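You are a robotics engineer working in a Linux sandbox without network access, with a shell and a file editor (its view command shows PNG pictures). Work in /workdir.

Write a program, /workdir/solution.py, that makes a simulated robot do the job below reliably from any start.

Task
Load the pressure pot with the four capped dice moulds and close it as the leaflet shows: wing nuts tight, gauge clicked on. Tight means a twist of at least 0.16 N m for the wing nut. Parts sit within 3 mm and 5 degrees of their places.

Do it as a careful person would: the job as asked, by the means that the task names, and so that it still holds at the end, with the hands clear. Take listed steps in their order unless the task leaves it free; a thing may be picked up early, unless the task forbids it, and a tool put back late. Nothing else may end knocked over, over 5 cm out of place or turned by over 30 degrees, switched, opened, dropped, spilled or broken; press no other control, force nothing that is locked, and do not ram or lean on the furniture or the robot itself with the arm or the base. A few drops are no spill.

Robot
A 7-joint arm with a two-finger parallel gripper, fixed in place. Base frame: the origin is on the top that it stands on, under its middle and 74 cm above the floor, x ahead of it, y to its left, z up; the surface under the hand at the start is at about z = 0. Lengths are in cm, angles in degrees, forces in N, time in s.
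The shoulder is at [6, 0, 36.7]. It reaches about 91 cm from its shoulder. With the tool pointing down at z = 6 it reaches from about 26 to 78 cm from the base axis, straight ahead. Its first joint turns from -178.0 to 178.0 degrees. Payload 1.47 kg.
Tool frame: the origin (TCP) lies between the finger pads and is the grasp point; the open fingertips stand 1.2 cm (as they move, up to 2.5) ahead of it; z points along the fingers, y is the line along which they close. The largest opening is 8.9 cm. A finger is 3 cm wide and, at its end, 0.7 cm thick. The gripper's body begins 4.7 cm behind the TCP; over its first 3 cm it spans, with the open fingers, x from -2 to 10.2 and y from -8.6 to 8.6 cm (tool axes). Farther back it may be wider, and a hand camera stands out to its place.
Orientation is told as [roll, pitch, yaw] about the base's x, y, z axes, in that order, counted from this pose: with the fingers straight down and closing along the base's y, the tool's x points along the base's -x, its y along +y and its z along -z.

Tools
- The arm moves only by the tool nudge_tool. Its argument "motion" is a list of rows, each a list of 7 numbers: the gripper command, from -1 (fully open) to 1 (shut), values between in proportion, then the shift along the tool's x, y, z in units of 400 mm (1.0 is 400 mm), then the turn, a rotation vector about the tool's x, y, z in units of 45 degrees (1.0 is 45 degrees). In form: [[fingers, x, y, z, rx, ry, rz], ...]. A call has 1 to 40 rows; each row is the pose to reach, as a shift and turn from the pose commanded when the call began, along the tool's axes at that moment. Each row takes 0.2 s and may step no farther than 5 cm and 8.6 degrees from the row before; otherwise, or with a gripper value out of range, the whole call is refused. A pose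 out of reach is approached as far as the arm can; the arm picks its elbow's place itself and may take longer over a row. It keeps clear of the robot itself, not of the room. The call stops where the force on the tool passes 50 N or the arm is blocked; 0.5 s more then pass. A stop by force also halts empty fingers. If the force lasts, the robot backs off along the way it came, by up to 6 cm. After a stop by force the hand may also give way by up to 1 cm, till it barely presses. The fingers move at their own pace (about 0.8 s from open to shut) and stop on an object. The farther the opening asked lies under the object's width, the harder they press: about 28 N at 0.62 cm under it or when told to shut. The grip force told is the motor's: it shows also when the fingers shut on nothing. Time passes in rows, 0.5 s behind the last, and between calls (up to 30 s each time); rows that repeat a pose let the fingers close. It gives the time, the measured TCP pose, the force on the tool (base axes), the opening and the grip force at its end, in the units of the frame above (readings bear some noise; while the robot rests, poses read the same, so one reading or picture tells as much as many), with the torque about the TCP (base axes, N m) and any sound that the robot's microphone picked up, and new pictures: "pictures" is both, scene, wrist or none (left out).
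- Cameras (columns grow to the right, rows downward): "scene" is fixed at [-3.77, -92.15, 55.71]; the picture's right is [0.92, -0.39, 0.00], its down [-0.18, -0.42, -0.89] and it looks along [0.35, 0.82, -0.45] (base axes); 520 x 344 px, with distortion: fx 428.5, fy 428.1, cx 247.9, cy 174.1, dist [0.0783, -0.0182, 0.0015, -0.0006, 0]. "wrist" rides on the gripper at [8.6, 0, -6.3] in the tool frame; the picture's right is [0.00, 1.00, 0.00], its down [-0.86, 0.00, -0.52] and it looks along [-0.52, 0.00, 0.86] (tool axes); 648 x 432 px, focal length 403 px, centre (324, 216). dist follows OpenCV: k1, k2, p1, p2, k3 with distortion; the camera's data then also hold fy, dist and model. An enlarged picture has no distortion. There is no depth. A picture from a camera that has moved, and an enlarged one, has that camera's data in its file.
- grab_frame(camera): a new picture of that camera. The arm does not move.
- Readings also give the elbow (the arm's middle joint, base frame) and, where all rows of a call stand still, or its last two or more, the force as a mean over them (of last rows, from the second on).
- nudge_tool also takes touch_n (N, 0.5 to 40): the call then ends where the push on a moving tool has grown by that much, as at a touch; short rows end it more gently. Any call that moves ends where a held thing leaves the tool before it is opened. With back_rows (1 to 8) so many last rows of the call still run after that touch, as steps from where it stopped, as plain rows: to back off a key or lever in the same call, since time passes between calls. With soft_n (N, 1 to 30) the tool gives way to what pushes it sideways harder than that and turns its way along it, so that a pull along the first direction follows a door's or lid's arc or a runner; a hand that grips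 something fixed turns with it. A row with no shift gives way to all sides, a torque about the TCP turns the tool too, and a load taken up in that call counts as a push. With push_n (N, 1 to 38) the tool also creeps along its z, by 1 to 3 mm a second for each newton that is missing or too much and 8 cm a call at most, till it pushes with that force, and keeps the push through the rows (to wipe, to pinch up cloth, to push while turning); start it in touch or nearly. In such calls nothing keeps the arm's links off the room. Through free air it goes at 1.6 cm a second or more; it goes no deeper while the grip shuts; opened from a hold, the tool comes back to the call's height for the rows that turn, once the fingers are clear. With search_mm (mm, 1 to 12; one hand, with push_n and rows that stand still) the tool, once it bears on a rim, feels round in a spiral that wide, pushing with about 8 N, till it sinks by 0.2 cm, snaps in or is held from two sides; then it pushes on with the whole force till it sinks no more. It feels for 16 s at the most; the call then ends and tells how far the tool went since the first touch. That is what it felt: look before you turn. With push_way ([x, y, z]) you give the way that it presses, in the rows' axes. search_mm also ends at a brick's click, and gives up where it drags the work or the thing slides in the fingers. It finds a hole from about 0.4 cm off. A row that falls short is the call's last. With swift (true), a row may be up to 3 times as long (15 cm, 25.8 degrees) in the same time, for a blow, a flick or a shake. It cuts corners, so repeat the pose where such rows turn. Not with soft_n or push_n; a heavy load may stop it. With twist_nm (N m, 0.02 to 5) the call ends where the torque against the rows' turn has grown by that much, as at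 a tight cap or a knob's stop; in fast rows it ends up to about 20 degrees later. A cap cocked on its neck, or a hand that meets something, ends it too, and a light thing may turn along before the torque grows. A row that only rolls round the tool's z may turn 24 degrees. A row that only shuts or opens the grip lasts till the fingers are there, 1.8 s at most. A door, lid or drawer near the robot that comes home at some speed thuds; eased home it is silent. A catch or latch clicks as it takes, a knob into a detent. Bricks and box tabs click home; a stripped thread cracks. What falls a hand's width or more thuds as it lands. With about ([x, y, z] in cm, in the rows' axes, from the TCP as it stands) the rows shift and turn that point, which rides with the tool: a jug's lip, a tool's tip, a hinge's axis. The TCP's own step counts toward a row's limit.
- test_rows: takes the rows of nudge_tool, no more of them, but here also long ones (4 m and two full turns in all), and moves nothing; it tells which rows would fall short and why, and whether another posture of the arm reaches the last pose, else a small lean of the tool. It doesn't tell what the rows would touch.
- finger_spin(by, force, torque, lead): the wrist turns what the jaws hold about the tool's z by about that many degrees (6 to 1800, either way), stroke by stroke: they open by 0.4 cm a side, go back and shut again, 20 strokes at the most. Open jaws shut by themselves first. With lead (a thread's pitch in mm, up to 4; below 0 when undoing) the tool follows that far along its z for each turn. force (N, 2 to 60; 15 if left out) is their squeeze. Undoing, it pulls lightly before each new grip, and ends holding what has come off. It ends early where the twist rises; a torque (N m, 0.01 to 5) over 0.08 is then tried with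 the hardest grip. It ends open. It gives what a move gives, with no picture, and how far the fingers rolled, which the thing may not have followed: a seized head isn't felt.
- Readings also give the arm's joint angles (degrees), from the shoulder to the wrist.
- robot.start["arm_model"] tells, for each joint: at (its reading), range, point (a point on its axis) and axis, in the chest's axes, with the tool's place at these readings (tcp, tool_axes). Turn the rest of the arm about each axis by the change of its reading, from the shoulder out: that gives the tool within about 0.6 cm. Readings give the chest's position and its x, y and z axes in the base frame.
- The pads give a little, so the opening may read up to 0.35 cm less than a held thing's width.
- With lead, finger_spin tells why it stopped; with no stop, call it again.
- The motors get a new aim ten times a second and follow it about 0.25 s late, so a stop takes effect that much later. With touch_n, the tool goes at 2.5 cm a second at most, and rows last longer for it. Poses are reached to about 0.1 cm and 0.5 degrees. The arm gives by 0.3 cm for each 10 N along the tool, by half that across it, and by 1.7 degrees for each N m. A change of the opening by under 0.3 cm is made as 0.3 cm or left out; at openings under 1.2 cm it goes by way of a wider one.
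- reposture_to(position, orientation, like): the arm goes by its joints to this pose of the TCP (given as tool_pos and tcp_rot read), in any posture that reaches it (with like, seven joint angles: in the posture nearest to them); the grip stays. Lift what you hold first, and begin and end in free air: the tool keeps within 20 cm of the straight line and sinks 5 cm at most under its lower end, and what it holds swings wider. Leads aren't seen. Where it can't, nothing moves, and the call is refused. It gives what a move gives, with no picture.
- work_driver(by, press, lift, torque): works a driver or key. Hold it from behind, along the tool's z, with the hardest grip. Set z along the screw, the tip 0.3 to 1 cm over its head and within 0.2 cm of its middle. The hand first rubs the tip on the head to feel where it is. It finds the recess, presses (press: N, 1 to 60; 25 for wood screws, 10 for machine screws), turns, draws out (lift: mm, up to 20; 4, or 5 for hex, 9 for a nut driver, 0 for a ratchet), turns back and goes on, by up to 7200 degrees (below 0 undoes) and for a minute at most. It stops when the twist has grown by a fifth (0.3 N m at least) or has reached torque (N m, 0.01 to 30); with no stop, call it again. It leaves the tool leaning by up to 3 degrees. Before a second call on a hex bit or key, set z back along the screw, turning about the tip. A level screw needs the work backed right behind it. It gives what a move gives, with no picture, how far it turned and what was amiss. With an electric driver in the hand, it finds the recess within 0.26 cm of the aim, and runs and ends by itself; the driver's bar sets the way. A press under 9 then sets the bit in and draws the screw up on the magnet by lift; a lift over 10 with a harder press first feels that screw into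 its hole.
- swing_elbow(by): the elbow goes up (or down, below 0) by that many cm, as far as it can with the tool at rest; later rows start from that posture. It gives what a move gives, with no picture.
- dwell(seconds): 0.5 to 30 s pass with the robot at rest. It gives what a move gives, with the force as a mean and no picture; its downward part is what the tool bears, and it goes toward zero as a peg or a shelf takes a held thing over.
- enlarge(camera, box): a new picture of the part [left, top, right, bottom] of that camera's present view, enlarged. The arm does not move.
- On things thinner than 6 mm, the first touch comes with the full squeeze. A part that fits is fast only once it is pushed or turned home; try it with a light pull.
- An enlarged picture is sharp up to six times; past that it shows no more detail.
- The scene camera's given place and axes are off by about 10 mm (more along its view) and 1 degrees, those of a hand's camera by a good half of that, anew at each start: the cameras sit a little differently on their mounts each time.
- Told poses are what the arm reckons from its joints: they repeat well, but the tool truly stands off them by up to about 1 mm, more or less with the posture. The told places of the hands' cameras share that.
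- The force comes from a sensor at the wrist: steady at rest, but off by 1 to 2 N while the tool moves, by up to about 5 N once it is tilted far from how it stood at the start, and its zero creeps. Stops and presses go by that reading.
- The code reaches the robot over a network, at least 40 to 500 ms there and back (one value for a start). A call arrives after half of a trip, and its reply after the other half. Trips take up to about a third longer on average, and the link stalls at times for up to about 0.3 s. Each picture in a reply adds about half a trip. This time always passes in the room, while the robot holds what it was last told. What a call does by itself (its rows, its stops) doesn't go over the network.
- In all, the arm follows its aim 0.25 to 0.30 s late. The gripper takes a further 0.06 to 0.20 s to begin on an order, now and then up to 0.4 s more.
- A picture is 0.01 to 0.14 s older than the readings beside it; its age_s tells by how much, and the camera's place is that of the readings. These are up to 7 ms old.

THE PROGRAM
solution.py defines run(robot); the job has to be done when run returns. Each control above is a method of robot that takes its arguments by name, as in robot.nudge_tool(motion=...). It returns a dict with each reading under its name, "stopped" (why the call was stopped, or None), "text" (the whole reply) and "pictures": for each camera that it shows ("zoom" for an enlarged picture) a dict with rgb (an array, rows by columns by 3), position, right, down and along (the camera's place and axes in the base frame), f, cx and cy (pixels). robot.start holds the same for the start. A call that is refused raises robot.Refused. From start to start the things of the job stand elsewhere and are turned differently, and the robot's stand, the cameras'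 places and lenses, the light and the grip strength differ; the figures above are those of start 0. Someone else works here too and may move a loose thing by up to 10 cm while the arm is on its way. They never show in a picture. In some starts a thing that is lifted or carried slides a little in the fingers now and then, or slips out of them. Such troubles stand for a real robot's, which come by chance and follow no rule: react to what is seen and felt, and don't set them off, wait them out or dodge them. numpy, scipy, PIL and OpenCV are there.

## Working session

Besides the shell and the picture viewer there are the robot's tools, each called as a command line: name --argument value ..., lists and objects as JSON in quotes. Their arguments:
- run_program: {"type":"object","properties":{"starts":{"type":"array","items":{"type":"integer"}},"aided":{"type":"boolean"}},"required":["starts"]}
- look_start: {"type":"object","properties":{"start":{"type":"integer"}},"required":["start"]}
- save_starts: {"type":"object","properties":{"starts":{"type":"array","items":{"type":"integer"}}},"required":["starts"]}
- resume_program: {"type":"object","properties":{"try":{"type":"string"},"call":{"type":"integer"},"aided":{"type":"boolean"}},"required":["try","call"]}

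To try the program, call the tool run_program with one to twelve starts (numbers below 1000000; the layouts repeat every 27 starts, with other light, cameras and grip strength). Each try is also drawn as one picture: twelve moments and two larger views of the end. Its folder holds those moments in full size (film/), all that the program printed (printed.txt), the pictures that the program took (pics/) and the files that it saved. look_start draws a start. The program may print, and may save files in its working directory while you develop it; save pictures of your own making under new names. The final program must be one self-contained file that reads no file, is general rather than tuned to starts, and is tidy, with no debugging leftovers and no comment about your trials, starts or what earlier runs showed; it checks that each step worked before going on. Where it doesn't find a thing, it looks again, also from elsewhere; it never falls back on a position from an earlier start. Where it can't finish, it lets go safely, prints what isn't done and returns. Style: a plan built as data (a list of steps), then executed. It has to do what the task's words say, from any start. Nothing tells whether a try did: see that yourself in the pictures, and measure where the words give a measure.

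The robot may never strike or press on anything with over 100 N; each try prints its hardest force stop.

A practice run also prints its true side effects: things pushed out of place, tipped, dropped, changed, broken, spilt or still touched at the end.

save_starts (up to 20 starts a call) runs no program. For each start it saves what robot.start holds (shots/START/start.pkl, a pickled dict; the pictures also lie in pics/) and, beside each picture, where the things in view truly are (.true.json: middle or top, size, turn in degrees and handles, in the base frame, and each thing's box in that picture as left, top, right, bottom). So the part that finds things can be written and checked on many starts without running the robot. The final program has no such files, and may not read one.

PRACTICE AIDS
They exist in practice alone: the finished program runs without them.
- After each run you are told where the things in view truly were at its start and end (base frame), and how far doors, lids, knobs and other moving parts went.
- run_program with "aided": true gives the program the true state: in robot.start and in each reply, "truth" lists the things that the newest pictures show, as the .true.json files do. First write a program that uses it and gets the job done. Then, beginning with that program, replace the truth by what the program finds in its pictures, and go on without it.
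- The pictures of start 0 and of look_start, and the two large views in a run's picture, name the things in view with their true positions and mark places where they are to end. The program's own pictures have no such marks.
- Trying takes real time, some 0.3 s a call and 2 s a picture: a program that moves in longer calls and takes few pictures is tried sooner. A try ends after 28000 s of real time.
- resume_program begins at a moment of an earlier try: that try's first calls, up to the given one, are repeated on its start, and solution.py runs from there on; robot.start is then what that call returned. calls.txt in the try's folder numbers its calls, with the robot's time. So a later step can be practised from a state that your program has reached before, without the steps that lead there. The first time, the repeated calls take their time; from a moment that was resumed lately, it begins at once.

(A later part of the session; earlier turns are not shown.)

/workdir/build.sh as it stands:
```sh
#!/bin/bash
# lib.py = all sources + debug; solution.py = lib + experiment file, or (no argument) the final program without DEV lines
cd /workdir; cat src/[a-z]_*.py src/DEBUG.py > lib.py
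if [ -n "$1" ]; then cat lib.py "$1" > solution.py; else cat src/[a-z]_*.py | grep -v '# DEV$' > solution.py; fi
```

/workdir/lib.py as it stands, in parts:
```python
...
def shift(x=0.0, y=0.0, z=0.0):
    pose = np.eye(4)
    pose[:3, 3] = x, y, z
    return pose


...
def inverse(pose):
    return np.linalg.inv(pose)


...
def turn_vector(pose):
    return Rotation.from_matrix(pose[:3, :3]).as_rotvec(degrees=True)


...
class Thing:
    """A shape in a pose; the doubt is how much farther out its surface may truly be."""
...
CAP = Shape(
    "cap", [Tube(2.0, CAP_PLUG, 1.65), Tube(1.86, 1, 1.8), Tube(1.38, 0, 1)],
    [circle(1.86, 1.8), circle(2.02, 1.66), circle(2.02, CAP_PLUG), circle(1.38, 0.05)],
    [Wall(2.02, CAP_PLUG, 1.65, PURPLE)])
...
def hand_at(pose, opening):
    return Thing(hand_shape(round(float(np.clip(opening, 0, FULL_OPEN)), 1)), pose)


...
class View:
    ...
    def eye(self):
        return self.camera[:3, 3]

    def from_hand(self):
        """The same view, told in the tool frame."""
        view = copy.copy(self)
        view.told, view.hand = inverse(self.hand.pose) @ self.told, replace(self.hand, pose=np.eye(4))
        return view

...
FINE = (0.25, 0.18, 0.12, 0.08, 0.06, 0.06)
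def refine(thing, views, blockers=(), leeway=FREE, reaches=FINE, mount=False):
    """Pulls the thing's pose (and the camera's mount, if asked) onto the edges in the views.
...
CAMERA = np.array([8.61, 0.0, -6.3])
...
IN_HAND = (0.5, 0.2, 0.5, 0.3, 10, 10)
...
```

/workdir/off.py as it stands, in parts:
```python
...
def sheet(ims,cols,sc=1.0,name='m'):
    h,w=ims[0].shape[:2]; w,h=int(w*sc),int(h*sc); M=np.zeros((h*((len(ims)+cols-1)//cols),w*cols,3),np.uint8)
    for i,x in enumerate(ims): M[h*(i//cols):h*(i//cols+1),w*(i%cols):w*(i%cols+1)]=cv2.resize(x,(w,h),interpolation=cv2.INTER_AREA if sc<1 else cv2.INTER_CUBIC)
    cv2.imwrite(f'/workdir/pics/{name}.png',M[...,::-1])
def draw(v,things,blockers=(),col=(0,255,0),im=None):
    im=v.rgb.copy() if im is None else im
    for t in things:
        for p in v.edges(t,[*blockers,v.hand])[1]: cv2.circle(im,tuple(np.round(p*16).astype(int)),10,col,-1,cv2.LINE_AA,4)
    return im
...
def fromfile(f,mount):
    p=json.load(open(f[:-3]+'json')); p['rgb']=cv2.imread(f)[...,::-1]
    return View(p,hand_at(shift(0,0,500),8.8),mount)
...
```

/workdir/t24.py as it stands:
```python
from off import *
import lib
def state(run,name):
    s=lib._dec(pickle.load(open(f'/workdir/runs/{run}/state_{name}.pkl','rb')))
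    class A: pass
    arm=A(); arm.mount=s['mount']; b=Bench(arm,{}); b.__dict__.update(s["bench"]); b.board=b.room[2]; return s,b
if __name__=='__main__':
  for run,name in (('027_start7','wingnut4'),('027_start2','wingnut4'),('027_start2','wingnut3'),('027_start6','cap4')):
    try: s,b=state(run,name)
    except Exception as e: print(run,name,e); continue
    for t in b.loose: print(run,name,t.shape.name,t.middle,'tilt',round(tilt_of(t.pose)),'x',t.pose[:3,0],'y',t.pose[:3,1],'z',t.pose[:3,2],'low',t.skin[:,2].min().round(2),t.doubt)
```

```bash
cd /workdir && cat src/g_find.py src/b_shapes.py; cat ed.py lg.sh sl.sh x6.py t40.py
```

```text
# ---------------------------------------------------------------- finding things in views from above

PITCH = 0.2
GRID = np.stack(np.meshgrid(np.arange(-40, 84, PITCH), np.arange(-88, 88, PITCH)), -1)
COARSE = GRID[2::4, 2::4]
HUES = {"grey": (0.02, -0.05), "board": (-0.3, 0.18), MOULD: (0.36, 0.1), CAP: (0.25, 0.45),
        "cloth": (-0.85, 0.0), "wood": (0.3, -0.35), "red": (0.95, 0.0)}
RIMS = {POT: (7.85, POT_GASKET), COVER: (10.3, COVER_TOP), CARRIER: (7.15, CARRIER_FLOOR), GAUGE: (2.0, 3.8)}
BOARD_TOP = 1.0


def blurred(chart, cm):
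    return cv2.GaussianBlur(chart.astype(np.float32), (0, 0), cm / PITCH)


def gap_chart(thing, z):
    return cv2.resize(np.float32(thing.gap(np.dstack([COARSE, np.full(COARSE.shape[:2], z)]))), GRID.shape[1::-1])


def log_colours(view, blur):
    return np.log(cv2.GaussianBlur(view.rgb.astype(np.float32), (0, 0), blur) + 8)


def flatten(view, image, z, blockers):
    """An image in the view's pixels laid on the grid at a height, and where the view sees the grid."""
    lens = np.array([(view.focal, 0, view.centre[0]), (0, view.focal, view.centre[1]), (0, 0, 1)])
    mapping = lens @ (inverse(view.camera) @ shift(*GRID[0, 0], z))[:3, [0, 1, 3]] * (PITCH, PITCH, 1)
    chart = cv2.warpPerspective(image, mapping, GRID.shape[1::-1], flags=cv2.INTER_LINEAR | cv2.WARP_INVERSE_MAP,
                                borderMode=cv2.BORDER_REPLICATE)
    points = np.dstack([COARSE, np.full(COARSE.shape[:2], z)])
    seen = view.within(view.project(points))
    for thing in [view.hand, *blockers]:
        if seen.any():
            seen[seen] = ~thing.hides(points[seen], view.eye)
    seen = cv2.erode(seen.astype(np.uint8), np.ones((3, 3), np.uint8))
    return chart, cv2.resize(seen, GRID.shape[1::-1], interpolation=cv2.INTER_NEAREST) > 0


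def hue_chart(views, hue, z, blockers):
    """For each cell of the grid, the share of the views that show this hue there; steep ones count most."""
    hits, looks = 0, 1e-3
    for view in views:
        red, green, blue = cv2.split(log_colours(view, 2.0))
        misses = {name: cv2.magnitude(red - green - value[0], blue - green - value[1]) for name, value in HUES.items()}
        shown, seen = flatten(view, np.float32(misses[hue] <= np.min([*misses.values()], 0)), z, blockers)
        weight = 1 / (1 + (np.linalg.norm(COARSE - view.eye[:2], axis=2) / (0.5 * view.eye[2])) ** 4)
        weight = seen * cv2.resize(np.float32(weight), GRID.shape[1::-1])
        hits, looks = hits + weight * shown, looks + weight
    return hits / looks


def edge_chart(view, z, blockers):
    """The view's edges on the grid as complex numbers: their clearness and twice their direction."""
    colours, seen = flatten(view, log_colours(view, 0.7), z, blockers)
    slopes = cv2.Sobel(colours, cv2.CV_32F, 1, 0)[seen] + 1j * cv2.Sobel(colours, cv2.CV_32F, 0, 1)[seen]
    squares, edges = np.einsum("ij,ij->i", slopes, slopes), np.zeros(seen.shape, np.complex64)
    edges[seen] = squares / (np.abs(squares) + 0.4 + 12 * np.median(np.r_[np.abs(squares), 0]))
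    return edges, seen


def peaks(chart, least, spacing, count):
    """So many highest points of a chart, some way apart, and a few runners-up: their places and heights."""
    chart, found = chart.copy(), []
    while len(found) < count + 2 and chart.max() > (least if len(found) < count else 0.85 * found[count - 1][1]):
        place = GRID[np.unravel_index(chart.argmax(), chart.shape)]
        found.append((place, float(chart.max())))
        chart[np.hypot(GRID[..., 0] - place[0], GRID[..., 1] - place[1]) < spacing] = 0
    return found


def patches(chart, least_area):
    """The outlines of the large patches of a chart, the largest first."""
    outlines = cv2.findContours((blurred(chart, 0.4) > 0.5).astype(np.uint8), cv2.RETR_EXTERNAL, cv2.CHAIN_APPROX_NONE)[0]
    outlines = sorted((line for line in outlines if cv2.contourArea(line) * PITCH ** 2 > least_area), key=cv2.contourArea)
    return [GRID[line[:, 0, 1], line[:, 0, 0]].astype(np.float32) for line in outlines[::-1]]


def find_board(views):
    """The board, with its x axis across it and away from the robot, or None."""
    pieces = patches(hue_chart(views, "board", BOARD_TOP, [STAND]), 600)
    if not pieces:
        return None
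    middle, sizes, angle = cv2.minAreaRect(np.vstack(pieces))
    pose = shift(*middle) @ turn(Z, angle + 90 * (sizes[0] > sizes[1]))
    pose = pose @ turn(Z, 180 * (pose[:2, 0] @ middle < 0))
    half_depth, half_length = sorted(np.divide(sizes, 2) + 0.1)
    return Thing(Shape("board", [box((-half_depth, half_depth), (-half_length, half_length), (0, BOARD_TOP))]), pose)


def find_room(views, board):
    """What stands round the board: the leaflet that leans behind it, the wall beyond and any heap of cloth."""
    back = board.pose @ shift(board.shape.skin[:, 0].max())
    leaflet = Hull([(x, y, z) for y in (-25.5, 25.5) for x, z in ((1.2, 0), (11.5, 28), (25, 28), (25, 0))])
    room = [Thing(Shape("leaflet", [leaflet]), back), Thing(Shape("wall", [box((21, 60), (-150, 150), (0, 150))]), back)]
    cloth, shaded = (hue_chart(views, hue, 2.0, [STAND, *room]) for hue in ("cloth", "board"))
    for line in patches(cloth + shaded * (gap_chart(board, 0.5) > 3), 30):
        corners = cv2.approxPolyDP(cv2.convexHull(line), 0.5, True)[:, 0]
        middle = corners.mean(0)
        heap = Hull([(*(corner - middle) * share, z) for corner in corners for share, z in ((1, 0), (1, 4), (0.65, 14))])
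        room.append(Thing(Shape("cloth", [heap]), shift(*middle), doubt=0.5))
    return room


def find_round(shape, views, blockers, area, level=BOARD_TOP):
    """The best fit of a thing that stands upright on a level and shows a round rim, or None."""
    radius, height = RIMS[shape]
    steps = np.arange(-int(radius / PITCH) - 4, int(radius / PITCH) + 5) * PITCH
    offsets = steps + 1j * steps[:, None]
    band = np.exp(-((np.abs(offsets) - radius) / 0.35) ** 2)
    kernel = band * np.exp(2j * np.angle(offsets)) / band.sum()
    charts = (edge_chart(view, level + height, blockers)[0] for view in views)
    votes = [sum(cv2.filter2D(part(chart), -1, part(kernel)) for part in (np.real, np.imag)) for chart in charts]
    best = None
    for place, _ in peaks(np.max(votes, 0) * area, 0.06, 3, 2):
        cell = np.round((place - GRID[0, 0]) / PITCH).astype(int)
        view = views[np.argmax([vote[cell[1], cell[0]] for vote in votes])]
        thing = locate(shape, [view], np.r_[place, level + shape.height / 2], attitudes(shape, (0,)),
                       blockers, 0.8, STANDING)
        best = thing if not best or thing.score > best.score else best
    return best and replace(best, doubt=0.3)


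def read_dial(gauge, views):
    """The gauge's pose, turned about its axis till its resting needle lies along the darkest line of the dial."""
    lines = [[(along, aside, GAUGE.height) for along in np.linspace(-0.3, 1.7, 21)] for aside in np.linspace(-0.12, 0.12, 7)]
    points = apply(gauge.pose, np.einsum("aij,bkj->abki", turns(Z, NEEDLE + np.arange(360)), lines).reshape(360, -1, 3))
    shades = [cv2.remap(view.rgb, view.project(points).astype(np.float32), None, cv2.INTER_LINEAR) for view in views]
    return gauge.pose @ turn(Z, sum(shade.reshape(360, len(lines), -1).mean(2).min(1) for shade in shades).argmin())


def find_rough(shape, views, blockers, area, count, level=BOARD_TOP):
    """The likeliest places of things on a level: by their colour, or where edges of all directions lie together."""
    if shape in HUES:
        chart = blurred(hue_chart(views, shape, level + shape.height / 2, blockers), 1.3)
        found = peaks(chart * area, 0.2, 3.6, count)
    else:
        total, looks = 0, 0
        for view in views:
            edges, seen = edge_chart(view, level + 0.5, blockers)
            total = total + seen * (blurred(np.abs(edges), 0.9) - np.hypot(blurred(edges.real, 0.9), blurred(edges.imag, 0.9)))
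            looks = looks + seen
        found = peaks(total / np.maximum(looks, 1) * area, 0.06, 3.2, count)
    return [Thing(shape, shift(*place, level), 0.6, score) for place, score in found]

# ---------------------------------------------------------------- shapes

SKIN = 0.03


@dataclass
class Tube:
    """An upright cylinder, hollow if it has a bore."""
    radius: float
    low: float
    high: float
    bore: float = 0.0
    at: tuple = (0.0, 0.0)

    def gap(self, points):
        r = np.sqrt((points[..., 0] - self.at[0]) ** 2 + (points[..., 1] - self.at[1]) ** 2)
        side = np.maximum(r - self.radius, self.bore - r) if self.bore else r - self.radius
        end = np.maximum(points[..., 2] - self.high, self.low - points[..., 2])
        return np.where((side > 0) & (end > 0), np.sqrt(side * side + end * end), np.maximum(side, end))

    def hides(self, points, rays):
        start, way = points[:, :2] - self.at, rays[:, :2]
        a, b = np.maximum((way * way).sum(1), 1e-9), (start * way).sum(1)

        def span(radius):
            root = np.sqrt(np.maximum(b * b - a * ((start * start).sum(1) - radius ** 2), 0))
            return (-b - root) / a, (-b + root) / a

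        rise = np.where(np.abs(rays[:, 2]) < 1e-9, 1e-9, rays[:, 2])
        ends = (self.low + SKIN - points[:, 2]) / rise, (self.high - SKIN - points[:, 2]) / rise
        enter, leave = span(self.radius - SKIN)
        enter = np.maximum(np.maximum(enter, np.minimum(*ends)), 0)
        leave = np.minimum(np.minimum(leave, np.maximum(*ends)), 1)
        hit = enter < leave
        if self.bore:
            first, last = span(self.bore + SKIN)
            hit &= (enter < first) | (leave > last)
        return hit

    def skin(self):
        angles = np.linspace(0, 2 * np.pi, max(16, int(5 * self.radius)), endpoint=False)
        return np.array([(self.at[0] + self.radius * np.cos(a), self.at[1] + self.radius * np.sin(a), z)
                         for a in angles for z in (self.low, self.high)])


class Hull:
    """The convex body round some corners."""

    def __init__(self, corners):
        self.corners = np.array(corners, float)
        self.planes = np.unique(ConvexHull(self.corners).equations.round(6), axis=0)

    def gap(self, points):
        return (self.planes[:, :3] @ points.reshape(-1, 3).T + self.planes[:, 3:]).max(0).reshape(points.shape[:-1])

    def hides(self, points, rays):
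        height = points @ self.planes[:, :3].T + self.planes[:, 3] + SKIN
        rate = rays @ self.planes[:, :3].T
        at = -height / np.where(np.abs(rate) < 1e-9, 1e-9, rate)
        return np.where(rate < 0, at, 0).max(1).clip(0) < np.where(rate >= 0, at, 1).min(1).clip(None, 1)

    def skin(self):
        return self.corners


def box(xs, ys, zs):
    return Hull(list(itertools.product(xs, ys, zs)))


ANY, DARK, BRIGHT, RED, PURPLE, BLUE, YELLOW = np.array(
    [(0, 0, 0), (-1, -1, -1), (1, 1, 1), (1, -1, 0), (1, -2, 1), (-1, -1, 1), (1, 1, -2)], float)


def stroke(a, b, tint=ANY, pitch=0.14):
    """A straight edge, as rows of a point, the direction there and the tint that shows on its left."""
    a, b = np.array(a, float), np.array(b, float)
    count = max(2, int(np.linalg.norm(b - a) / pitch))
    return np.c_[a + np.outer((np.arange(count) + 0.5) / count, b - a), np.tile([*unit(b - a), *tint], (count, 1))]


def outline(corners, tint=ANY, pitch=0.14, closed=True):
    return np.vstack([stroke(a, b, tint, pitch) for a, b in zip(corners, corners[1:] + corners[:1] * closed)])


def circle(radius, z, tint=ANY, at=(0, 0)):
    a = np.linspace(0, 2 * np.pi, int(np.clip(42 * radius ** 0.6, 24, 130)), endpoint=False)
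    return np.c_[at[0] + radius * np.cos(a), at[1] + radius * np.sin(a), np.full(len(a), z),
                 -np.sin(a), np.cos(a), np.tile([0, *tint], (len(a), 1))]


@dataclass
class Wall:
    """The side of a cylinder, whose two edges lie where the eye's rays graze it."""
    radius: float
    low: float
    high: float
    tint: tuple = (0, 0, 0)
    at: tuple = (0.0, 0.0)

    def edges(self, eye):
        to_eye = eye[:2] - self.at
        if np.linalg.norm(to_eye) < 1.5 * self.radius:
            return []
        swing, strokes = np.arccos(self.radius / np.linalg.norm(to_eye)), []
        for side in (-1, 1):
            a = np.arctan2(to_eye[1], to_eye[0]) + side * swing
            x, y = self.at[0] + self.radius * np.cos(a), self.at[1] + self.radius * np.sin(a)
            strokes.append(stroke(*[(x, y, self.low), (x, y, self.high)][::side], self.tint))
        return strokes


@dataclass(eq=False)
class Shape:
    """A kind of thing, with its origin in the middle of its foot: its bodies and the edges that show.

    It looks the same again after a turn by its period about its axis. When at rest, one of its rests points down.
    """
    name: str
    solids: list
    rims: list = field(default_factory=list)
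    walls: list = field(default_factory=list)
    period: float = 0.0
    rests: tuple = (-Z, Z)

    def __post_init__(self):
        self.skin = np.vstack([solid.skin() for solid in self.solids])
        self.height = self.skin[:, 2].max()
        self.middle = np.array([0, 0, self.height / 2])
        self.radius = np.linalg.norm(self.skin - self.middle, axis=1).max()

    def edges(self, eye):
        """The points of the edges that an eye at this place sees, their directions and their tints."""
        edges = np.vstack(self.rims + [edge for wall in self.walls for edge in wall.edges(eye)])
        rays = eye - edges[:, :3]
        seen = ~self.hides(edges[:, :3], rays) & (np.abs((unit(rays) * edges[:, 3:6]).sum(1)) < 0.93)
        return np.split(edges[seen], 3, axis=1)

    def hides(self, points, rays):
        return np.any([solid.hides(points, rays) for solid in self.solids], axis=0)

    def gap(self, points):
        return np.min([solid.gap(points) for solid in self.solids], axis=0)


@dataclass(eq=False)
class Thing:
    """A shape in a pose; the doubt is how much farther out its surface may truly be."""
    shape: Shape
    pose: np.ndarray
    doubt: float = 0.0
    score: float = 0.0
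    _bounds = (None,)

    @property
    def middle(self):
        return apply(self.pose, self.shape.middle)

    @property
    def skin(self):
        return apply(self.pose, self.shape.skin)

    @property
    def underside(self):
        """The direction of the resting side that is nearest to facing down."""
        return min((self.pose[:3, :3] @ rest for rest in self.shape.rests), key=lambda rest: rest[2])

    @property
    def bounds(self):
        """The lowest and the highest corner of a box round it."""
        if self._bounds[0] is not self.pose:
            self._bounds = self.pose, self.skin.min(0) - self.doubt, self.skin.max(0) + self.doubt
        return self._bounds[1:]

    def gap(self, points):
        return self.shape.gap((points - self.pose[:3, 3]) @ self.pose[:3, :3]) - self.doubt

    def hides(self, points, eye):
        back = inverse(self.pose)
        points = apply(back, points)
        return self.shape.hides(points, apply(back, eye) - points)


def diagonals(radius):
    return [(radius * np.cos(a), radius * np.sin(a)) for a in np.radians([45, 135, 225, 315])]


STUDS = diagonals(9.0)
RINGS = diagonals(4.4)
POT_FLOOR, POT_FLANGE, POT_GASKET, STUD_TOP, POT_BORE = 0.9, 7.7, 7.82, 9.9, 7.4
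CARRIER_FLOOR, RING_TOP = 0.4, 1.2
CAP_PLUG = 0.6
COVER_TOP, BLOCK_TOP, BLOCK_HALF = 0.6, 3.6, 1.35
COVER_LEVEL = POT_GASKET + COVER_TOP
HUB_RADIUS, HUB_TOP = 0.84, 1.1
WING = [(0.8, 0.33), (1.82, 0.87), (2.02, 1.97), (1.88, 2.2), (1.27, 2.2), (0.78, 1.12)]
LABEL = [(-3.5, -6.65, COVER_TOP), (3.5, -6.65, COVER_TOP), (3.5, -4.55, COVER_TOP), (-3.5, -4.55, COVER_TOP)]
RESIN = [(x, y, 2.38) for x, y in ((0.87, 0), (0, 0.87), (-0.87, 0), (0, -0.87))]

POT = Shape(
    "pot",
    [Tube(7.65, 0, POT_GASKET - 0.1, POT_BORE), Tube(7.65, 0, POT_FLOOR), Tube(10.3, 7.0, POT_FLANGE, POT_BORE)]
    + [Tube(0.4, POT_FLANGE, STUD_TOP, at=at) for at in STUDS],
    [circle(10.27, POT_FLANGE), circle(8.1, POT_FLANGE, DARK), circle(7.6, POT_FLANGE, BRIGHT)]
    + [circle(0.3, STUD_TOP, at=at) for at in STUDS],
    [Wall(0.43, POT_FLANGE + 0.3, STUD_TOP - 0.2, at=at) for at in STUDS], period=90)
CARRIER = Shape(
    "carrier",
    [Tube(7.15, 0, CARRIER_FLOOR), Tube(0.5, 0, 4.8), Tube(0.9, 4.8, 6.4)]
    + [Tube(2.36, 0, RING_TOP, 2.15, at) for at in RINGS],
    [circle(7.15, CARRIER_FLOOR), circle(0.73, 6.4), circle(0.9, 4.8, DARK)]
    + [circle(radius, RING_TOP, at=at) for at in RINGS for radius in (2.15, 2.36)],
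    [Wall(0.9, 4.8, 6.3, DARK), Wall(0.5, 0.6, 4.7)], period=90)
MOULD = Shape(
    "mould", [Tube(2.0, 0, 2.35), Tube(2.0, 0, 3.0, 1.45)],
    [circle(2.02, 2.97), circle(1.55, 3.0), circle(1.45, 2.9), circle(2.02, 0.15, RED), outline(RESIN, BLUE, 0.1)],
    [Wall(2.02, 0.2, 2.9, RED)], period=90)
CAP = Shape(
    "cap", [Tube(2.0, CAP_PLUG, 1.65), Tube(1.86, 1, 1.8), Tube(1.38, 0, 1)],
    [circle(1.86, 1.8), circle(2.02, 1.66), circle(2.02, CAP_PLUG), circle(1.38, 0.05)],
    [Wall(2.02, CAP_PLUG, 1.65, PURPLE)])
COVER = Shape(
    "cover",
    [Tube(10.3, 0, COVER_TOP), box((-BLOCK_HALF, BLOCK_HALF), (-BLOCK_HALF, BLOCK_HALF), (0, BLOCK_TOP)),
     box((-3.6, 3.6), (-0.5, 0.5), (1.15, 2.15)), Tube(0.45, 0, 4.9)],
    [circle(10.3, COVER_TOP), circle(0.45, 4.8), outline(LABEL, YELLOW, 0.3),
     outline([(x, y, BLOCK_TOP) for x, y in diagonals(BLOCK_HALF * 2 ** 0.5)], pitch=0.2)]
    + [circle(0.42, COVER_TOP, at=at) for at in STUDS],
    [Wall(0.45, BLOCK_TOP + 0.1, 4.8)], period=360)
NUT = Shape(
    "wing nut",
    [Tube(HUB_RADIUS, 0, HUB_TOP, 0.42)]
    + [Hull([(side * x, y, z) for x, z in WING for y in (-0.19, 0.19)]) for side in (-1, 1)],
    [circle(HUB_RADIUS, 0.03), circle(HUB_RADIUS, HUB_TOP - 0.03), circle(0.52, 0.0), circle(0.52, HUB_TOP)]
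    + [outline([(side * x, y, z) for x, z in WING], closed=False) for side in (-1, 1) for y in (-0.19, 0.19)],
    [Wall(HUB_RADIUS, 0.05, HUB_TOP - 0.05)], period=180,
    rests=(-Z, Z, *((x, side * y, z) for side in (-1, 1) for x, y, z in ((-0.31, 0.95, 0), (0.31, 0.95, 0), (0, 0.857, 0.515)))))
GAUGE = Shape(
    "gauge", [Tube(2.2, 1.9, 3.8), Tube(1.2, 0, 2.0)],
    [circle(1.99, 3.8, BRIGHT), circle(2.2, 3.65), circle(2.2, 1.9), circle(1.2, 0.05)],
    [Wall(2.2, 1.9, 3.65, DARK), Wall(1.2, 0.1, 1.3)], period=360)
NEEDLE = 225

STAND = Thing(Shape("robot's stand", [box((-13.5, 12.6), (-16.3, 20.5), (6.8, 10)), box((0, 13.8), (-13, 17), (6.4, 10)),
                                      Tube(11.5, 0, 7), Tube(6.4, 10, 11.2, at=(6, 0)), Tube(5.2, 10, 26, at=(6, 0)),
                                      Tube(4.3, 10, 120, at=(-11, 13))]), np.eye(4))
TABLE = Thing(Shape("table", [box((-150, 150), (-150, 150), (-50, 0))]), np.eye(4))

FULL_OPEN = 8.88


def tip_reach(opening):
    """How far the fingertips stand ahead of the TCP: they swing on links as they close."""
    return float(np.sqrt(5.5 ** 2 - (opening / 2 - 0.89) ** 2) - 2.95)


@lru_cache(maxsize=None)
def hand_shape(opening):
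    """The gripper in the tool frame, with points all over its surface as its skin."""
    half, tip = opening / 2, tip_reach(opening)
    knuckle = np.interp(opening, (0, 1.8, 4.4, 8.9), (5.3, 5.9, 7.0, 8.6))
    level = np.interp(opening, (0, 1.8, 4.4, 8.9), (-3.2, -3.4, -4.0, -6.2))
    blocks = []
    for side in (-1, 1):
        for width, section in (
                (1.5, [(half, tip - 3.85), (half, tip), (half + 0.7, tip - 3.85), (half + 0.7, tip)]),
                (1.0, [(half + 0.7, tip - 4), (half + 0.7, tip - 0.9), (half + 1.35, tip - 4), (half + 1.35, tip - 0.9)]),
                (1.45, [(min(half, 2.0), -4.6), (half + 0.4, tip - 3.6), (3.2, -4.6), (half + 1.7, tip - 3.9)]),
                (1.05, [(half + 1, tip - 4.6), (half + 1.3, tip - 3.4), (half + 2.6, tip - 6.3), (half + 3.6, tip - 5.3)]),
                (0.65, [(4.6, level - 3), (half + 3.3, tip - 5.1), (5.4, level - 3), (knuckle, level)])):
            blocks.append(([(x, side * y, z) for x in (-width, width) for y, z in section], 0.45))
    blocks.append(([(x * w, y, z) for x in (-1, 1) for y in (-4.9, 4.9) for w, z in ((3.7, -15), (2.4, -4.5))], 1.0))
    blocks.append((list(itertools.product((-5.6, -3.0), (-1.7, 1.7), (-11.6, -7.9))), 1.0))
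    blocks.append(([(x, y, z) for y in (-1.3, 1.3) for x, z in ((7.5, -7.3), (9.6, -6.0), (8.8, -9.4), (10.9, -8.1))], 0.9))
    blocks.append(([(x, y, z) for y in (-0.8, 0.8) for x, z in ((3, -11.7), (8.1, -8.2), (3, -13.1), (8.8, -9.3))], 0.9))
    skin = []
    for corners, pitch in blocks:
        cube = np.reshape(corners, (2, 2, 2, 3))
        counts = [2 + int(np.linalg.norm(np.diff(cube, axis=axis), axis=-1).max() / pitch) for axis in range(3)]
        weights = [np.linspace((1, 0), (0, 1), count) for count in counts]
        lattice = np.einsum("ia,jb,kc,abcd->ijkd", *weights, cube)
        inner = np.zeros(counts, bool)
        inner[1:-1, 1:-1, 1:-1] = True
        skin.append(lattice[~inner])
    shape = Shape("hand", [Hull(corners) for corners, _ in blocks[:11]])
    shape.skin = np.vstack(skin)
    return shape


def hand_at(pose, opening):
    return Thing(hand_shape(round(float(np.clip(opening, 0, FULL_OPEN)), 1)), pose)


def gaps(points, things, slack=0.0, within=3.0):
    """For each of the things that lie near these points, their least distance less their slack."""
    columns, slack, found = points.T.copy(), np.broadcast_to(slack, len(points)), [within]
    for thing in things:
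        low, high = thing.bounds
        near = np.flatnonzero(columns[2] < high[2] + within)
        for axis in (0, 1) * bool(len(near)):
            near = near[np.abs(columns[axis, near] - (low[axis] + high[axis]) / 2) < (high[axis] - low[axis]) / 2 + within]
        if len(near):
            found.append((thing.gap(points[near]) - slack[near]).min())
    return np.array(found)


def clearance(points, things):
    return float(gaps(points, things).min())
def sub(path, old, new):
    path = '/workdir/src/' + path
    s = open(path).read()
    assert s.count(old) == 1, (path, old, s.count(old))
    open(path, 'w').write(s.replace(old, new))
def between(path, a, b, new):
    path = '/workdir/src/' + path
    s = open(path).read()
    assert s.count(a) == 1, (path, a, s.count(a))
    i = s.index(a); j = s.index(b, i + 1) if b else len(s)
    open(path, 'w').write(s[:i] + new + s[j:])
#!/bin/bash
# lg.sh RUN START FROM TO [width]: full log between calls
sed -E 's/^#([0-9]+) [0-9]+s /\1 /; s/ tilt 0 yawerr/ y/; s/-0\.00/0/g; s/0\.00/0/g; s/\b0\././g; s/; the commanded pose.*//' /workdir/runs/$1_start$2/log.txt | awk -v a=$3 -v b=$4 '$1>=a && $1<=b' | grep -vE "REFUSED|   from|STATE|force on the tool changed|the torque" | cut -c1-${5:-170}
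#!/bin/bash
# sl.sh RUN START [from-pattern] [n]: short log
f=$(ls -d /workdir/runs/$1_start$2)/log.txt
grep -vE "  fits|stroke|REFUSED|STATE|   from|creep|STOPPED nudge_tool stopped in row [0-9]+: the torque|travel True" $f | sed -E 's/^#([0-9]+) [0-9]+s /\1 /; s/stopped in row.*//; s/ tilt 0 yawerr/ y/; s/-0\.00/0/g; s/0\.00/0/g; s/\b0\././g' | awk -v p="${3:-.}" 'f||$0~p{f=1;print}' | head -${4:-60} | cut -c1-${5:-170}

_run, _do = run, Job.do
def _logged(job, step):
    log('=====', step.name)
    ok = _do(job, step)
    dump(job, step.name.replace(' ', ''))
    if ok and step.shape is GAUGE and job.bench.pot.pose[1, 3] > 15:
        log('EXPERIMENT')
        job.hold_again(step); arm = job.arm
        arm.run([arm.row(angles=s * 12 * Z) for s in np.linspace(0.05, 1, 20)], twist_nm=0.3)
        log('turned', arm.reply['stopped'], arm.twist(), arm.view() and 0, *truth(job.bench.seated['gauge']))
        job.hand.release(WING_ROOM, 5)
        ok = _do(job, step)
    return ok
Job.do = _logged
def run(robot):
    _run(Spy(robot))
    import resource; log('END cpu', time.process_time(), 'MB', resource.getrusage(resource.RUSAGE_SELF).ru_maxrss // 1024)
from t28 import *
import lib, lib_old
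lib.log=lambda *a: None
def mkarm(L,joints,held,op):
    arm=object.__new__(L.Arm); arm.random=np.random.default_rng(0); arm.joints=joints; arm.pose=forward(joints)[0][0]; arm.opening=op; arm.asked=op; arm.held=held; return arm
def stats(j0,w,held):
    if w is None: return None
    J=np.vstack([np.linspace(a,b,15) for a,b in zip([j0,*w],w)]); P=forward(J)[0]
    return len(w),round(P[:,2,3].max()),round(max(tilt_of(p@held.pose) for p in P)) if held else 0,round(sum(np.abs(b-a).max() for a,b in zip([j0,*w],w)))
def case(run,name,j0,shape,zbottom,drop=None):
    s,b=state(run,name)
    if drop: del b.seated[drop]
    j0=np.array(j0,float); pose=forward(j0)[0][0]
    held=Thing(shape,inverse(pose)@shift(*pose[:2,3],zbottom))
    return b,j0,held
if __name__=='__main__':
    b,j0,held=case('031_start16','carrier',[-40,9,-26,145,8,28,29],CARRIER,6.0,'carrier')
    things=b.things()
    for goal in ([59,45,-108,152,-128,-58,0],):
        goal=np.array(goal,float)
        r=Router(mkarm(lib,j0,held,1.8),goal,things)
        print(r.room,r.link_room,link_clearance(r.ends,things))
        st=r._stations(); print(len(st))
        print('from start',sum(r._leg_cost(j0,s)<np.inf for s in st),'to goal',sum(r._leg_cost(s,goal)<np.inf for s in st))
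        t0=time.time(); print(stats(j0,r.way(),held),time.time()-t0)
        t0=time.time(); print(stats(j0,mkarm(lib_old,j0,held,1.8).plan_way(goal,things),held),time.time()-t0)
    pose=forward(goal)[0][0]
    for spin in range(0,360,45):
        p=placed(turn(Z,spin)@pose,pose[:3,3])
        c,w=chains([p,shift(z=-5)@p,shift(z=-11)@p],things)
        print(spin,len(c),c[:1].round(2),w[:1,0].round())
```

```bash
cd /workdir && for d in runs/032_start* runs/031_start*; do grep -H " gripped " $d/log.txt; done | sed -E 's/\[|\]//g' | awk '{print $10, $0}' | sort -n | head -12 | cut -c1-200; for d in runs/032_start*; do grep -H " grip " $d/log.txt; done | sed -E 's/\[|\]//g' | awk '{s=sqrt($9*$9+$10*$10+$11*$11); print s, $0}' | sort -rn | head -6 | cut -c1-200
```

```text
0.04 runs/031_start10/log.txt:#1168 2946s gripped -0.10 0.01 0.14 0.00 -2.74 -0.00 0.04 | err 0.01 0.02 -0.00 tilt 0 yawerr 0.00
0.09 runs/032_start0/log.txt:#395 1156s gripped 0.11 -0.01 -0.04 -0.01 3.02 0.35 0.09 | err -0.01 -0.03 -0.01 tilt 1 yawerr -0.00
0.10 runs/031_start10/log.txt:#399 1101s gripped 0.06 0.05 -0.11 -0.00 -1.20 0.00 0.10 | err -0.05 0.01 -0.06 tilt 90 yawerr -1.32
0.15 runs/031_start17/log.txt:#579 1293s gripped 0.06 -0.03 -0.18 0.00 -0.80 0.00 0.15 | err 0.05 -0.01 -0.01 tilt 0 yawerr -0.00
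0.19 runs/031_start10/log.txt:#208 647s gripped -0.28 0.00 0.15 0.02 -1.72 -0.00 0.19 | err -0.03 0.08 -0.05 tilt 0 yawerr -0.33
0.21 runs/031_start25/log.txt:#379 941s gripped -0.26 -0.05 0.25 0.01 -1.11 0.00 0.21 | err -0.02 0.02 -0.01 tilt 0 yawerr -0.00
0.28 runs/032_start24/log.txt:#916 2909s gripped -0.08 0.02 0.07 -0.01 0.01 0.02 0.28 | err 0.03 0.02 -0.00 tilt 0 yawerr -0.90
0.30 runs/031_start26/log.txt:#494 1227s gripped -0.19 0.00 0.14 0.01 0.57 0.00 0.30 | err -0.03 -0.06 0.02 tilt 15 yawerr -0.53
0.31 runs/031_start17/log.txt:#1008 2487s gripped -0.13 0.01 0.06 0.00 2.93 -0.04 0.31 | err -0.08 0.06 -0.20 tilt 12 yawerr -3.50
0.34 runs/031_start26/log.txt:#361 941s gripped 0.13 -0.14 -0.20 -0.02 1.30 0.00 0.34 | err -0.03 -0.05 -0.05 tilt 0 yawerr 0.42
0.35 runs/032_start7/log.txt:#268 807s gripped -0.20 -0.06 0.17 -0.17 -1.71 -0.78 0.35 | err 0.03 0.09 0.01 tilt 9 yawerr -0.71
0.45 runs/031_start16/log.txt:#271 947s gripped 0.04 -0.04 0.07 0.08 -0.47 -0.03 0.45 | err -0.10 0.01 -0.00 tilt 0 yawerr -0.40
4.99026 runs/032_start1/log.txt:#93 237s grip 1.01 0.00 0.00 -0.02 0.23 0.05 0.01 4.99
0.4005 runs/032_start1/log.txt:#899 2863s grip 3.92 27.40 0.73 1.08 0.00 -0.00 0.02 -0.40
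0.391663 runs/032_start23/log.txt:#709 1770s grip 3.91 16.80 -0.19 -0.75 0.40 0.03 -0.02 -0.39
0.38223 runs/032_start2/log.txt:#829 2735s grip 3.92 24.00 -0.29 0.12 1.24 0.04 -0.01 -0.38
0.37108 runs/032_start21/log.txt:#846 2745s grip 3.93 27.20 0.15 0.27 0.63 -0.02 -0.02 -0.37
0.364966 runs/032_start21/log.txt:#971 3228s grip 3.93 27.40 -0.20 0.25 0.87 0.06 -0.00 -0.36
```

```bash
cd /workdir && cat off.py; ls runs/032_start0 | head -30; ls runs/032_start0/pics | sed -n 100,110p; ./lg.sh 032 0 380 420; sed -n '390,397p' runs/032_start0/calls.txt | cut -c1-200
```

```text
import pickle,glob,sys,time
from lib import *
np.set_printoptions(precision=2,suppress=True,linewidth=220)
def mk(d,mount): return View(d['pic'],hand_at(d['pose'],d['opening']),mount)
def sheet(ims,cols,sc=1.0,name='m'):
    h,w=ims[0].shape[:2]; w,h=int(w*sc),int(h*sc); M=np.zeros((h*((len(ims)+cols-1)//cols),w*cols,3),np.uint8)
    for i,x in enumerate(ims): M[h*(i//cols):h*(i//cols+1),w*(i%cols):w*(i%cols+1)]=cv2.resize(x,(w,h),interpolation=cv2.INTER_AREA if sc<1 else cv2.INTER_CUBIC)
    cv2.imwrite(f'/workdir/pics/{name}.png',M[...,::-1])
def draw(v,things,blockers=(),col=(0,255,0),im=None):
    im=v.rgb.copy() if im is None else im
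    for t in things:
        for p in v.edges(t,[*blockers,v.hand])[1]: cv2.circle(im,tuple(np.round(p*16).astype(int)),10,col,-1,cv2.LINE_AA,4)
    return im
def datas():
    out={}
    for f in sorted(glob.glob('/workdir/runs/*/data.pkl')): out[int(f.split('start')[1].split('/')[0])]=f
    return out
def load(s): return pickle.load(open(datas()[s],'rb'))
def calib(s,d=None):
    d=d or load(s); mount=np.eye(4)
    V=[mk(x,mount) for x in d['cal']]; S=[mk(x,mount) for x in d['survey']]
    pot=[t for t in d['truth'] if t['name']=='pressure pot'][0]
    P=Thing(POT,shift(*pot['centre'][:2],1)@turn(Z,pot['yaw']))
    refine(P,V+S,leeway=STANDING,reaches=(2,.6,.3,.3,.25,.2,.2,.15,.1,.08,.06,.06),mount=True)
    return d,mount,P,V,S
def profile(items,rs,zs,n=72,signed=False,blur=0.8):
    """items: (view, pose, blockers(list of Things))"""
    a=np.linspace(0,2*np.pi,n,endpoint=False); R,Zz,A=np.meshgrid(rs,zs,a)
    pts=np.stack([R*np.cos(A),R*np.sin(A),Zz],-1); ways=np.stack([-np.sin(A),np.cos(A),0*A],-1)
    tot=0;cnt=0
    for v,pose,bl in items:
        p=apply(pose,pts); px=v.project(p); al=unit(v.project(p+.01*ways@pose[:3,:3].T)-px); nm=al[...,::-1]*(1,-1)
        ok=v.within(px)
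        for b in bl: ok&=~b.hides(p.reshape(-1,3),v.eye).reshape(ok.shape)
        g=px.reshape(len(zs),-1,2).astype(np.float32)
        gx,gy=[cv2.remap(sl,g,None,cv2.INTER_CUBIC).reshape(*R.shape,3) for sl in [x.astype(np.float32)/16 for x in v.slopes]]
        ac=gx*nm[...,:1]+gy*nm[...,1:]
        st=np.linalg.norm(ac,axis=-1); st=np.log1p(st/3)
        if signed: st=st*np.sign(ac.sum(-1))
        tot=tot+(st*ok).sum(-1); cnt=cnt+ok.sum(-1)
    return tot/np.maximum(cnt,1)
def peaks(M,rs,zs,k=12):
    from scipy.ndimage import maximum_filter
    A=np.abs(M); m=(A==maximum_filter(A,5)); i,j=np.nonzero(m); o=np.argsort(-A[i,j])[:k]
    return [(round(rs[j[q]],2),round(zs[i[q]],2),round(float(M[i[q],j[q]]),2)) for q in o]
def showprof(M,rs,zs,sc=6):
    A=(255*(M-M.min())/(M.max()-M.min())).astype(np.uint8)[::-1]
    im=cv2.applyColorMap(cv2.resize(A,None,fx=sc,fy=sc,interpolation=cv2.INTER_CUBIC),cv2.COLORMAP_VIRIDIS)[...,::-1].copy()
    for r in np.arange(np.ceil(rs[0]*2)/2,rs[-1],.5):
        x=int((r-rs[0])/(rs[1]-rs[0])*sc+sc/2); cv2.line(im,(x,0),(x,8),(255,255,255)); cv2.putText(im,f'{r:.1f}',(x-10,20),0,.35,(255,255,255))
    for z in np.arange(np.ceil(zs[0]*2)/2,zs[-1],.5):
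        y=int((zs[-1]-z)/(zs[1]-zs[0])*sc+sc/2); cv2.line(im,(0,y),(8,y),(255,255,255)); cv2.putText(im,f'{z:.1f}',(10,y+3),0,.35,(255,255,255))
    return im
import json
def fromfile(f,mount):
    p=json.load(open(f[:-3]+'json')); p['rgb']=cv2.imread(f)[...,::-1]
    return View(p,hand_at(shift(0,0,500),8.8),mount)
def fl(L): return [tuple(float(y) for y in x) for x in L]
SH={'mould carrier':CARRIER,'dice mould':MOULD,'mould cap':CAP,'pot cover':COVER,'wing nut':NUT,'pressure gauge':GAUGE,'pressure pot':POT}
def tpose(t,tilt=False):
    sh=SH[t['name']]; return Thing(sh,shift(*(np.array(t['centre'])-sh.middle))@turn(Z,t['yaw']))

def rounds(f):
    mount,out=pickle.load(open(f,'rb')); res=[]
    for t,vs in out:
        V=[]
        for d in vs:
            v=object.__new__(View); v.__dict__.update(d); v.hand=hand_at(d['hand'],8.88); v.mount=mount; v._maps={}; V.append(v)
        res.append((t,V))
    return mount,res
calls.txt
film
film.png
log.txt
pics
printed.txt
solution.py
state_cap1.pkl
state_cap2.pkl
state_cap3.pkl
state_cap4.pkl
state_carrier.pkl
state_cover.pkl
state_gauge.pkl
state_mould1.pkl
state_mould2.pkl
state_mould3.pkl
state_mould4.pkl
state_wingnut1.pkl
state_wingnut2.pkl
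state_wingnut3.pkl
state_wingnut4.pkl
1164_wrist.png
1170_zoom.json
1170_zoom.png
1175_zoom.json
1175_zoom.png
1182_zoom.json
1182_zoom.png
1186_zoom.json
1186_zoom.png
1192_zoom.json
1192_zoom.png
380   fits [(.87, .87, 0), (.9, .7, 0)]
380 inspect cap 2 [41.06 2.61 1.90] tilt 0 score .70 | err [-.04 .01 0] y 0
388 hover [0 .02 0] .79 | err [-.04 .03 0] y 0
394 grip 3.80 23.90 [.65 -.44 .10] [-.03 .05 -.02]
395 gripped [.11 -.01 -.04] [-.01 3.02 .35] .09 | err [-.01 -.03 -.01] tilt 1 yawerr 0
400   travel True 3 [-69, 32, 94, 151, 130, -43, 21] [30, 3, 16]
403 in hand [-.37 .03 .28] [.29 -4.49 2.87] .67 | err [.03 -.03 0] tilt 1 yawerr 0
403 SLID | err [.27 .26 -.26] tilt 1 yawerr 0
404 base [0 .04 0] .70 | err [-.10 -.02 0] y -.54
410 down [0 0] [.03 -.02 .16] [-.60 .03 3.17]
418 check cap 2 [.27 -.21 .29] [-6.16 -7.79 -.57] .60 | err [-.01 -.01 -.12] tilt 11 yawerr 0
390 753.7 s nudge_tool
391 754.1 s enlarge
392 755.9 s nudge_tool
393 757.5 s nudge_tool
394 761.1 s reposture_to
395 762.7 s reposture_to
396 764.0 s reposture_to
397 765.4 s dwell
```

```bash
cd /workdir && ./build.sh x3.py && ls runs/032_start0/pics | grep -E "^(38|39|40)[0-9]_" | grep png; cat > t46.py <<'E'
from t24 import *
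import lib
s,b=state('032_start0','cap1'); mount=s['mount']; print(mount[:3,3],turn_vector(mount))
cam=np.eye(4); cam[:3,:3]=Rotation.from_matrix(np.array([[0,1,0],[-.857,0,-.515],[-.515,0,.857]]).T).as_matrix(); cam[:3,3]=CAMERA
ims=[]
for f in sys.argv[1:]:
    v=fromfile(f'runs/032_start0/pics/{f}_zoom.png',mount); tool=v.told@inverse(cam); v.hand=hand_at(tool,3.8); print(tool[:3,3])
    if f==sys.argv[1]: held=Thing(CAP,inverse(tool)@shift(41.08,2.6,1.0))
    w=v.from_hand()
    ims.append(draw(w,[held]))
    for r in (FINE,(0.6,*FINE),(0.4,*FINE)):
        g=refine(replace(held),[w],(),IN_HAND,r); print(r[0],g.middle-held.middle,turn_vector(g.pose@inverse(held.pose)),g.score)
    ims.append(draw(w,[g]))
sheet(ims,2,0.8)
E
python t46.py 391 399
```

```text
401_zoom.png
[-0.26  0.16  0.55] [-0.19 -0.86 -0.05]Traceback (most recent call last):
  File "/workdir/t46.py", line 7, in <module>
    v=fromfile(f'runs/032_start0/pics/{f}_zoom.png',mount); tool=v.told@inverse(cam); v.hand=hand_at(tool,3.8); print(tool[:3,3])
  File "/workdir/off.py", line 56, in fromfile
    p=json.load(open(f[:-3]+'json')); p['rgb']=cv2.imread(f)[...,::-1]
                ~~~~^^^^^^^^^^^^^^^
FileNotFoundError: [Errno 2] No such file or directory: 'runs/032_start0/pics/391_zoom.json'
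```

```bash
cd /workdir && ls runs/032_start0/pics | grep png | tr '\n' ' ' | cut -c1-2500
```

```text
000_scene.png 000_wrist.png 002_wrist.png 019_wrist.png 022_wrist.png 027_wrist.png 031_wrist.png 035_wrist.png 038_wrist.png 042_wrist.png 046_wrist.png 049_wrist.png 057_wrist.png 061_wrist.png 065_wrist.png 070_wrist.png 075_wrist.png 080_zoom.png 084_zoom.png 091_zoom.png 099_wrist.png 1005_zoom.png 1008_zoom.png 1011_wrist.png 1014_wrist.png 1017_wrist.png 1021_wrist.png 1024_wrist.png 1027_wrist.png 1030_wrist.png 1033_wrist.png 1036_wrist.png 1042_wrist.png 1045_wrist.png 1049_wrist.png 1054_zoom.png 1059_zoom.png 1067_zoom.png 1071_zoom.png 1079_zoom.png 1087_zoom.png 1091_zoom.png 1097_zoom.png 109_wrist.png 1104_zoom.png 110_zoom.png 1114_zoom.png 1115_zoom.png 1158_wrist.png 1164_wrist.png 1170_zoom.png 1175_zoom.png 1182_zoom.png 1186_zoom.png 1192_zoom.png 1199_zoom.png 1211_zoom.png 1212_zoom.png 1219_zoom.png 1220_zoom.png 122_zoom.png 1230_zoom.png 1236_zoom.png 127_zoom.png 132_zoom.png 135_zoom.png 143_zoom.png 151_zoom.png 167_zoom.png 168_zoom.png 182_zoom.png 188_zoom.png 192_zoom.png 196_zoom.png 201_zoom.png 209_zoom.png 223_zoom.png 224_zoom.png 237_zoom.png 242_zoom.png 246_zoom.png 249_zoom.png 256_zoom.png 261_zoom.png 270_zoom.png 271_zoom.png 288_zoom.png 291_zoom.png 296_zoom.png 299_zoom.png 306_zoom.png 313_zoom.png 330_zoom.png 331_zoom.png 343_zoom.png 347_zoom.png 351_zoom.png 356_zoom.png 363_zoom.png 367_zoom.png 375_zoom.png 376_zoom.png 401_zoom.png 413_zoom.png 417_zoom.png 422_zoom.png 426_zoom.png 434_zoom.png 441_zoom.png 450_zoom.png 451_zoom.png 462_zoom.png 465_zoom.png 471_zoom.png 475_zoom.png 478_wrist.png 484_wrist.png 488_zoom.png 491_zoom.png 498_zoom.png 505_zoom.png 514_zoom.png 515_zoom.png 527_zoom.png 531_zoom.png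 535_zoom.png 538_zoom.png 544_zoom.png 549_zoom.png 563_zoom.png 564_zoom.png 575_zoom.png 579_zoom.png 583_zoom.png 587_zoom.png 592_zoom.png 596_zoom.png 611_zoom.png 612_zoom.png 631_zoom.png 636_zoom.png 641_zoom.png 645_zoom.png 651_wrist.png 656_wrist.png 671_wrist.png 682_zoom.png 688_zoom.png 693_zoom.png 696_zoom.png 701_zoom.png 707_zoom.png 719_zoom.png 720_zoom.png 766_wrist.png 772_wrist.png 776_zoom.png 780_zoom.png 784_zoom.png 787_zoom.png 794_zoom.png 798_zoom.png 809_zoom.png 810_zoom.png 854_wrist.png 860_wrist.png 866_zoom.png 871_zoom.png 877_zoom.png 882_zoom.png 890_zoom.png 894_wrist.png 900_wrist.png 905_zoom.png 909_zoom.png 912_zoom.png 916_zoom.png 923_zoom.png 930_zoom.png 939_zoom.png 940_zoom.png 986_wrist.png 992_wrist.png 995_zoom.png 999_zoom.png 
```

```bash
cd /workdir && python t46.py 441 450
```

```text
[-0.26  0.16  0.55] [-0.19 -0.86 -0.05]
[41.1   2.64  4.31]
0.25 [-0.12  0.02  0.1 ] [ 0.01 -0.23  0.02] 0.10830547726737821
0.6 [ 0.23 -0.1   0.3 ] [-0.03 -4.03 -0.62] 0.10820986275294787
0.4 [-0.07  0.02 -0.01] [ 0.02 -0.95  0.12] 0.1031923789894904
[29.65  3.38 15.69]
0.25 [-0.31  0.03  0.14] [ 0.17 -1.34  3.1 ] 0.6616650807778267
0.6 [-0.31  0.03  0.13] [ 0.17 -1.33  3.08] 0.6631523743021344
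0.4 [-0.31  0.03  0.13] [ 0.17 -1.33  3.06] 0.6637300047474267
```

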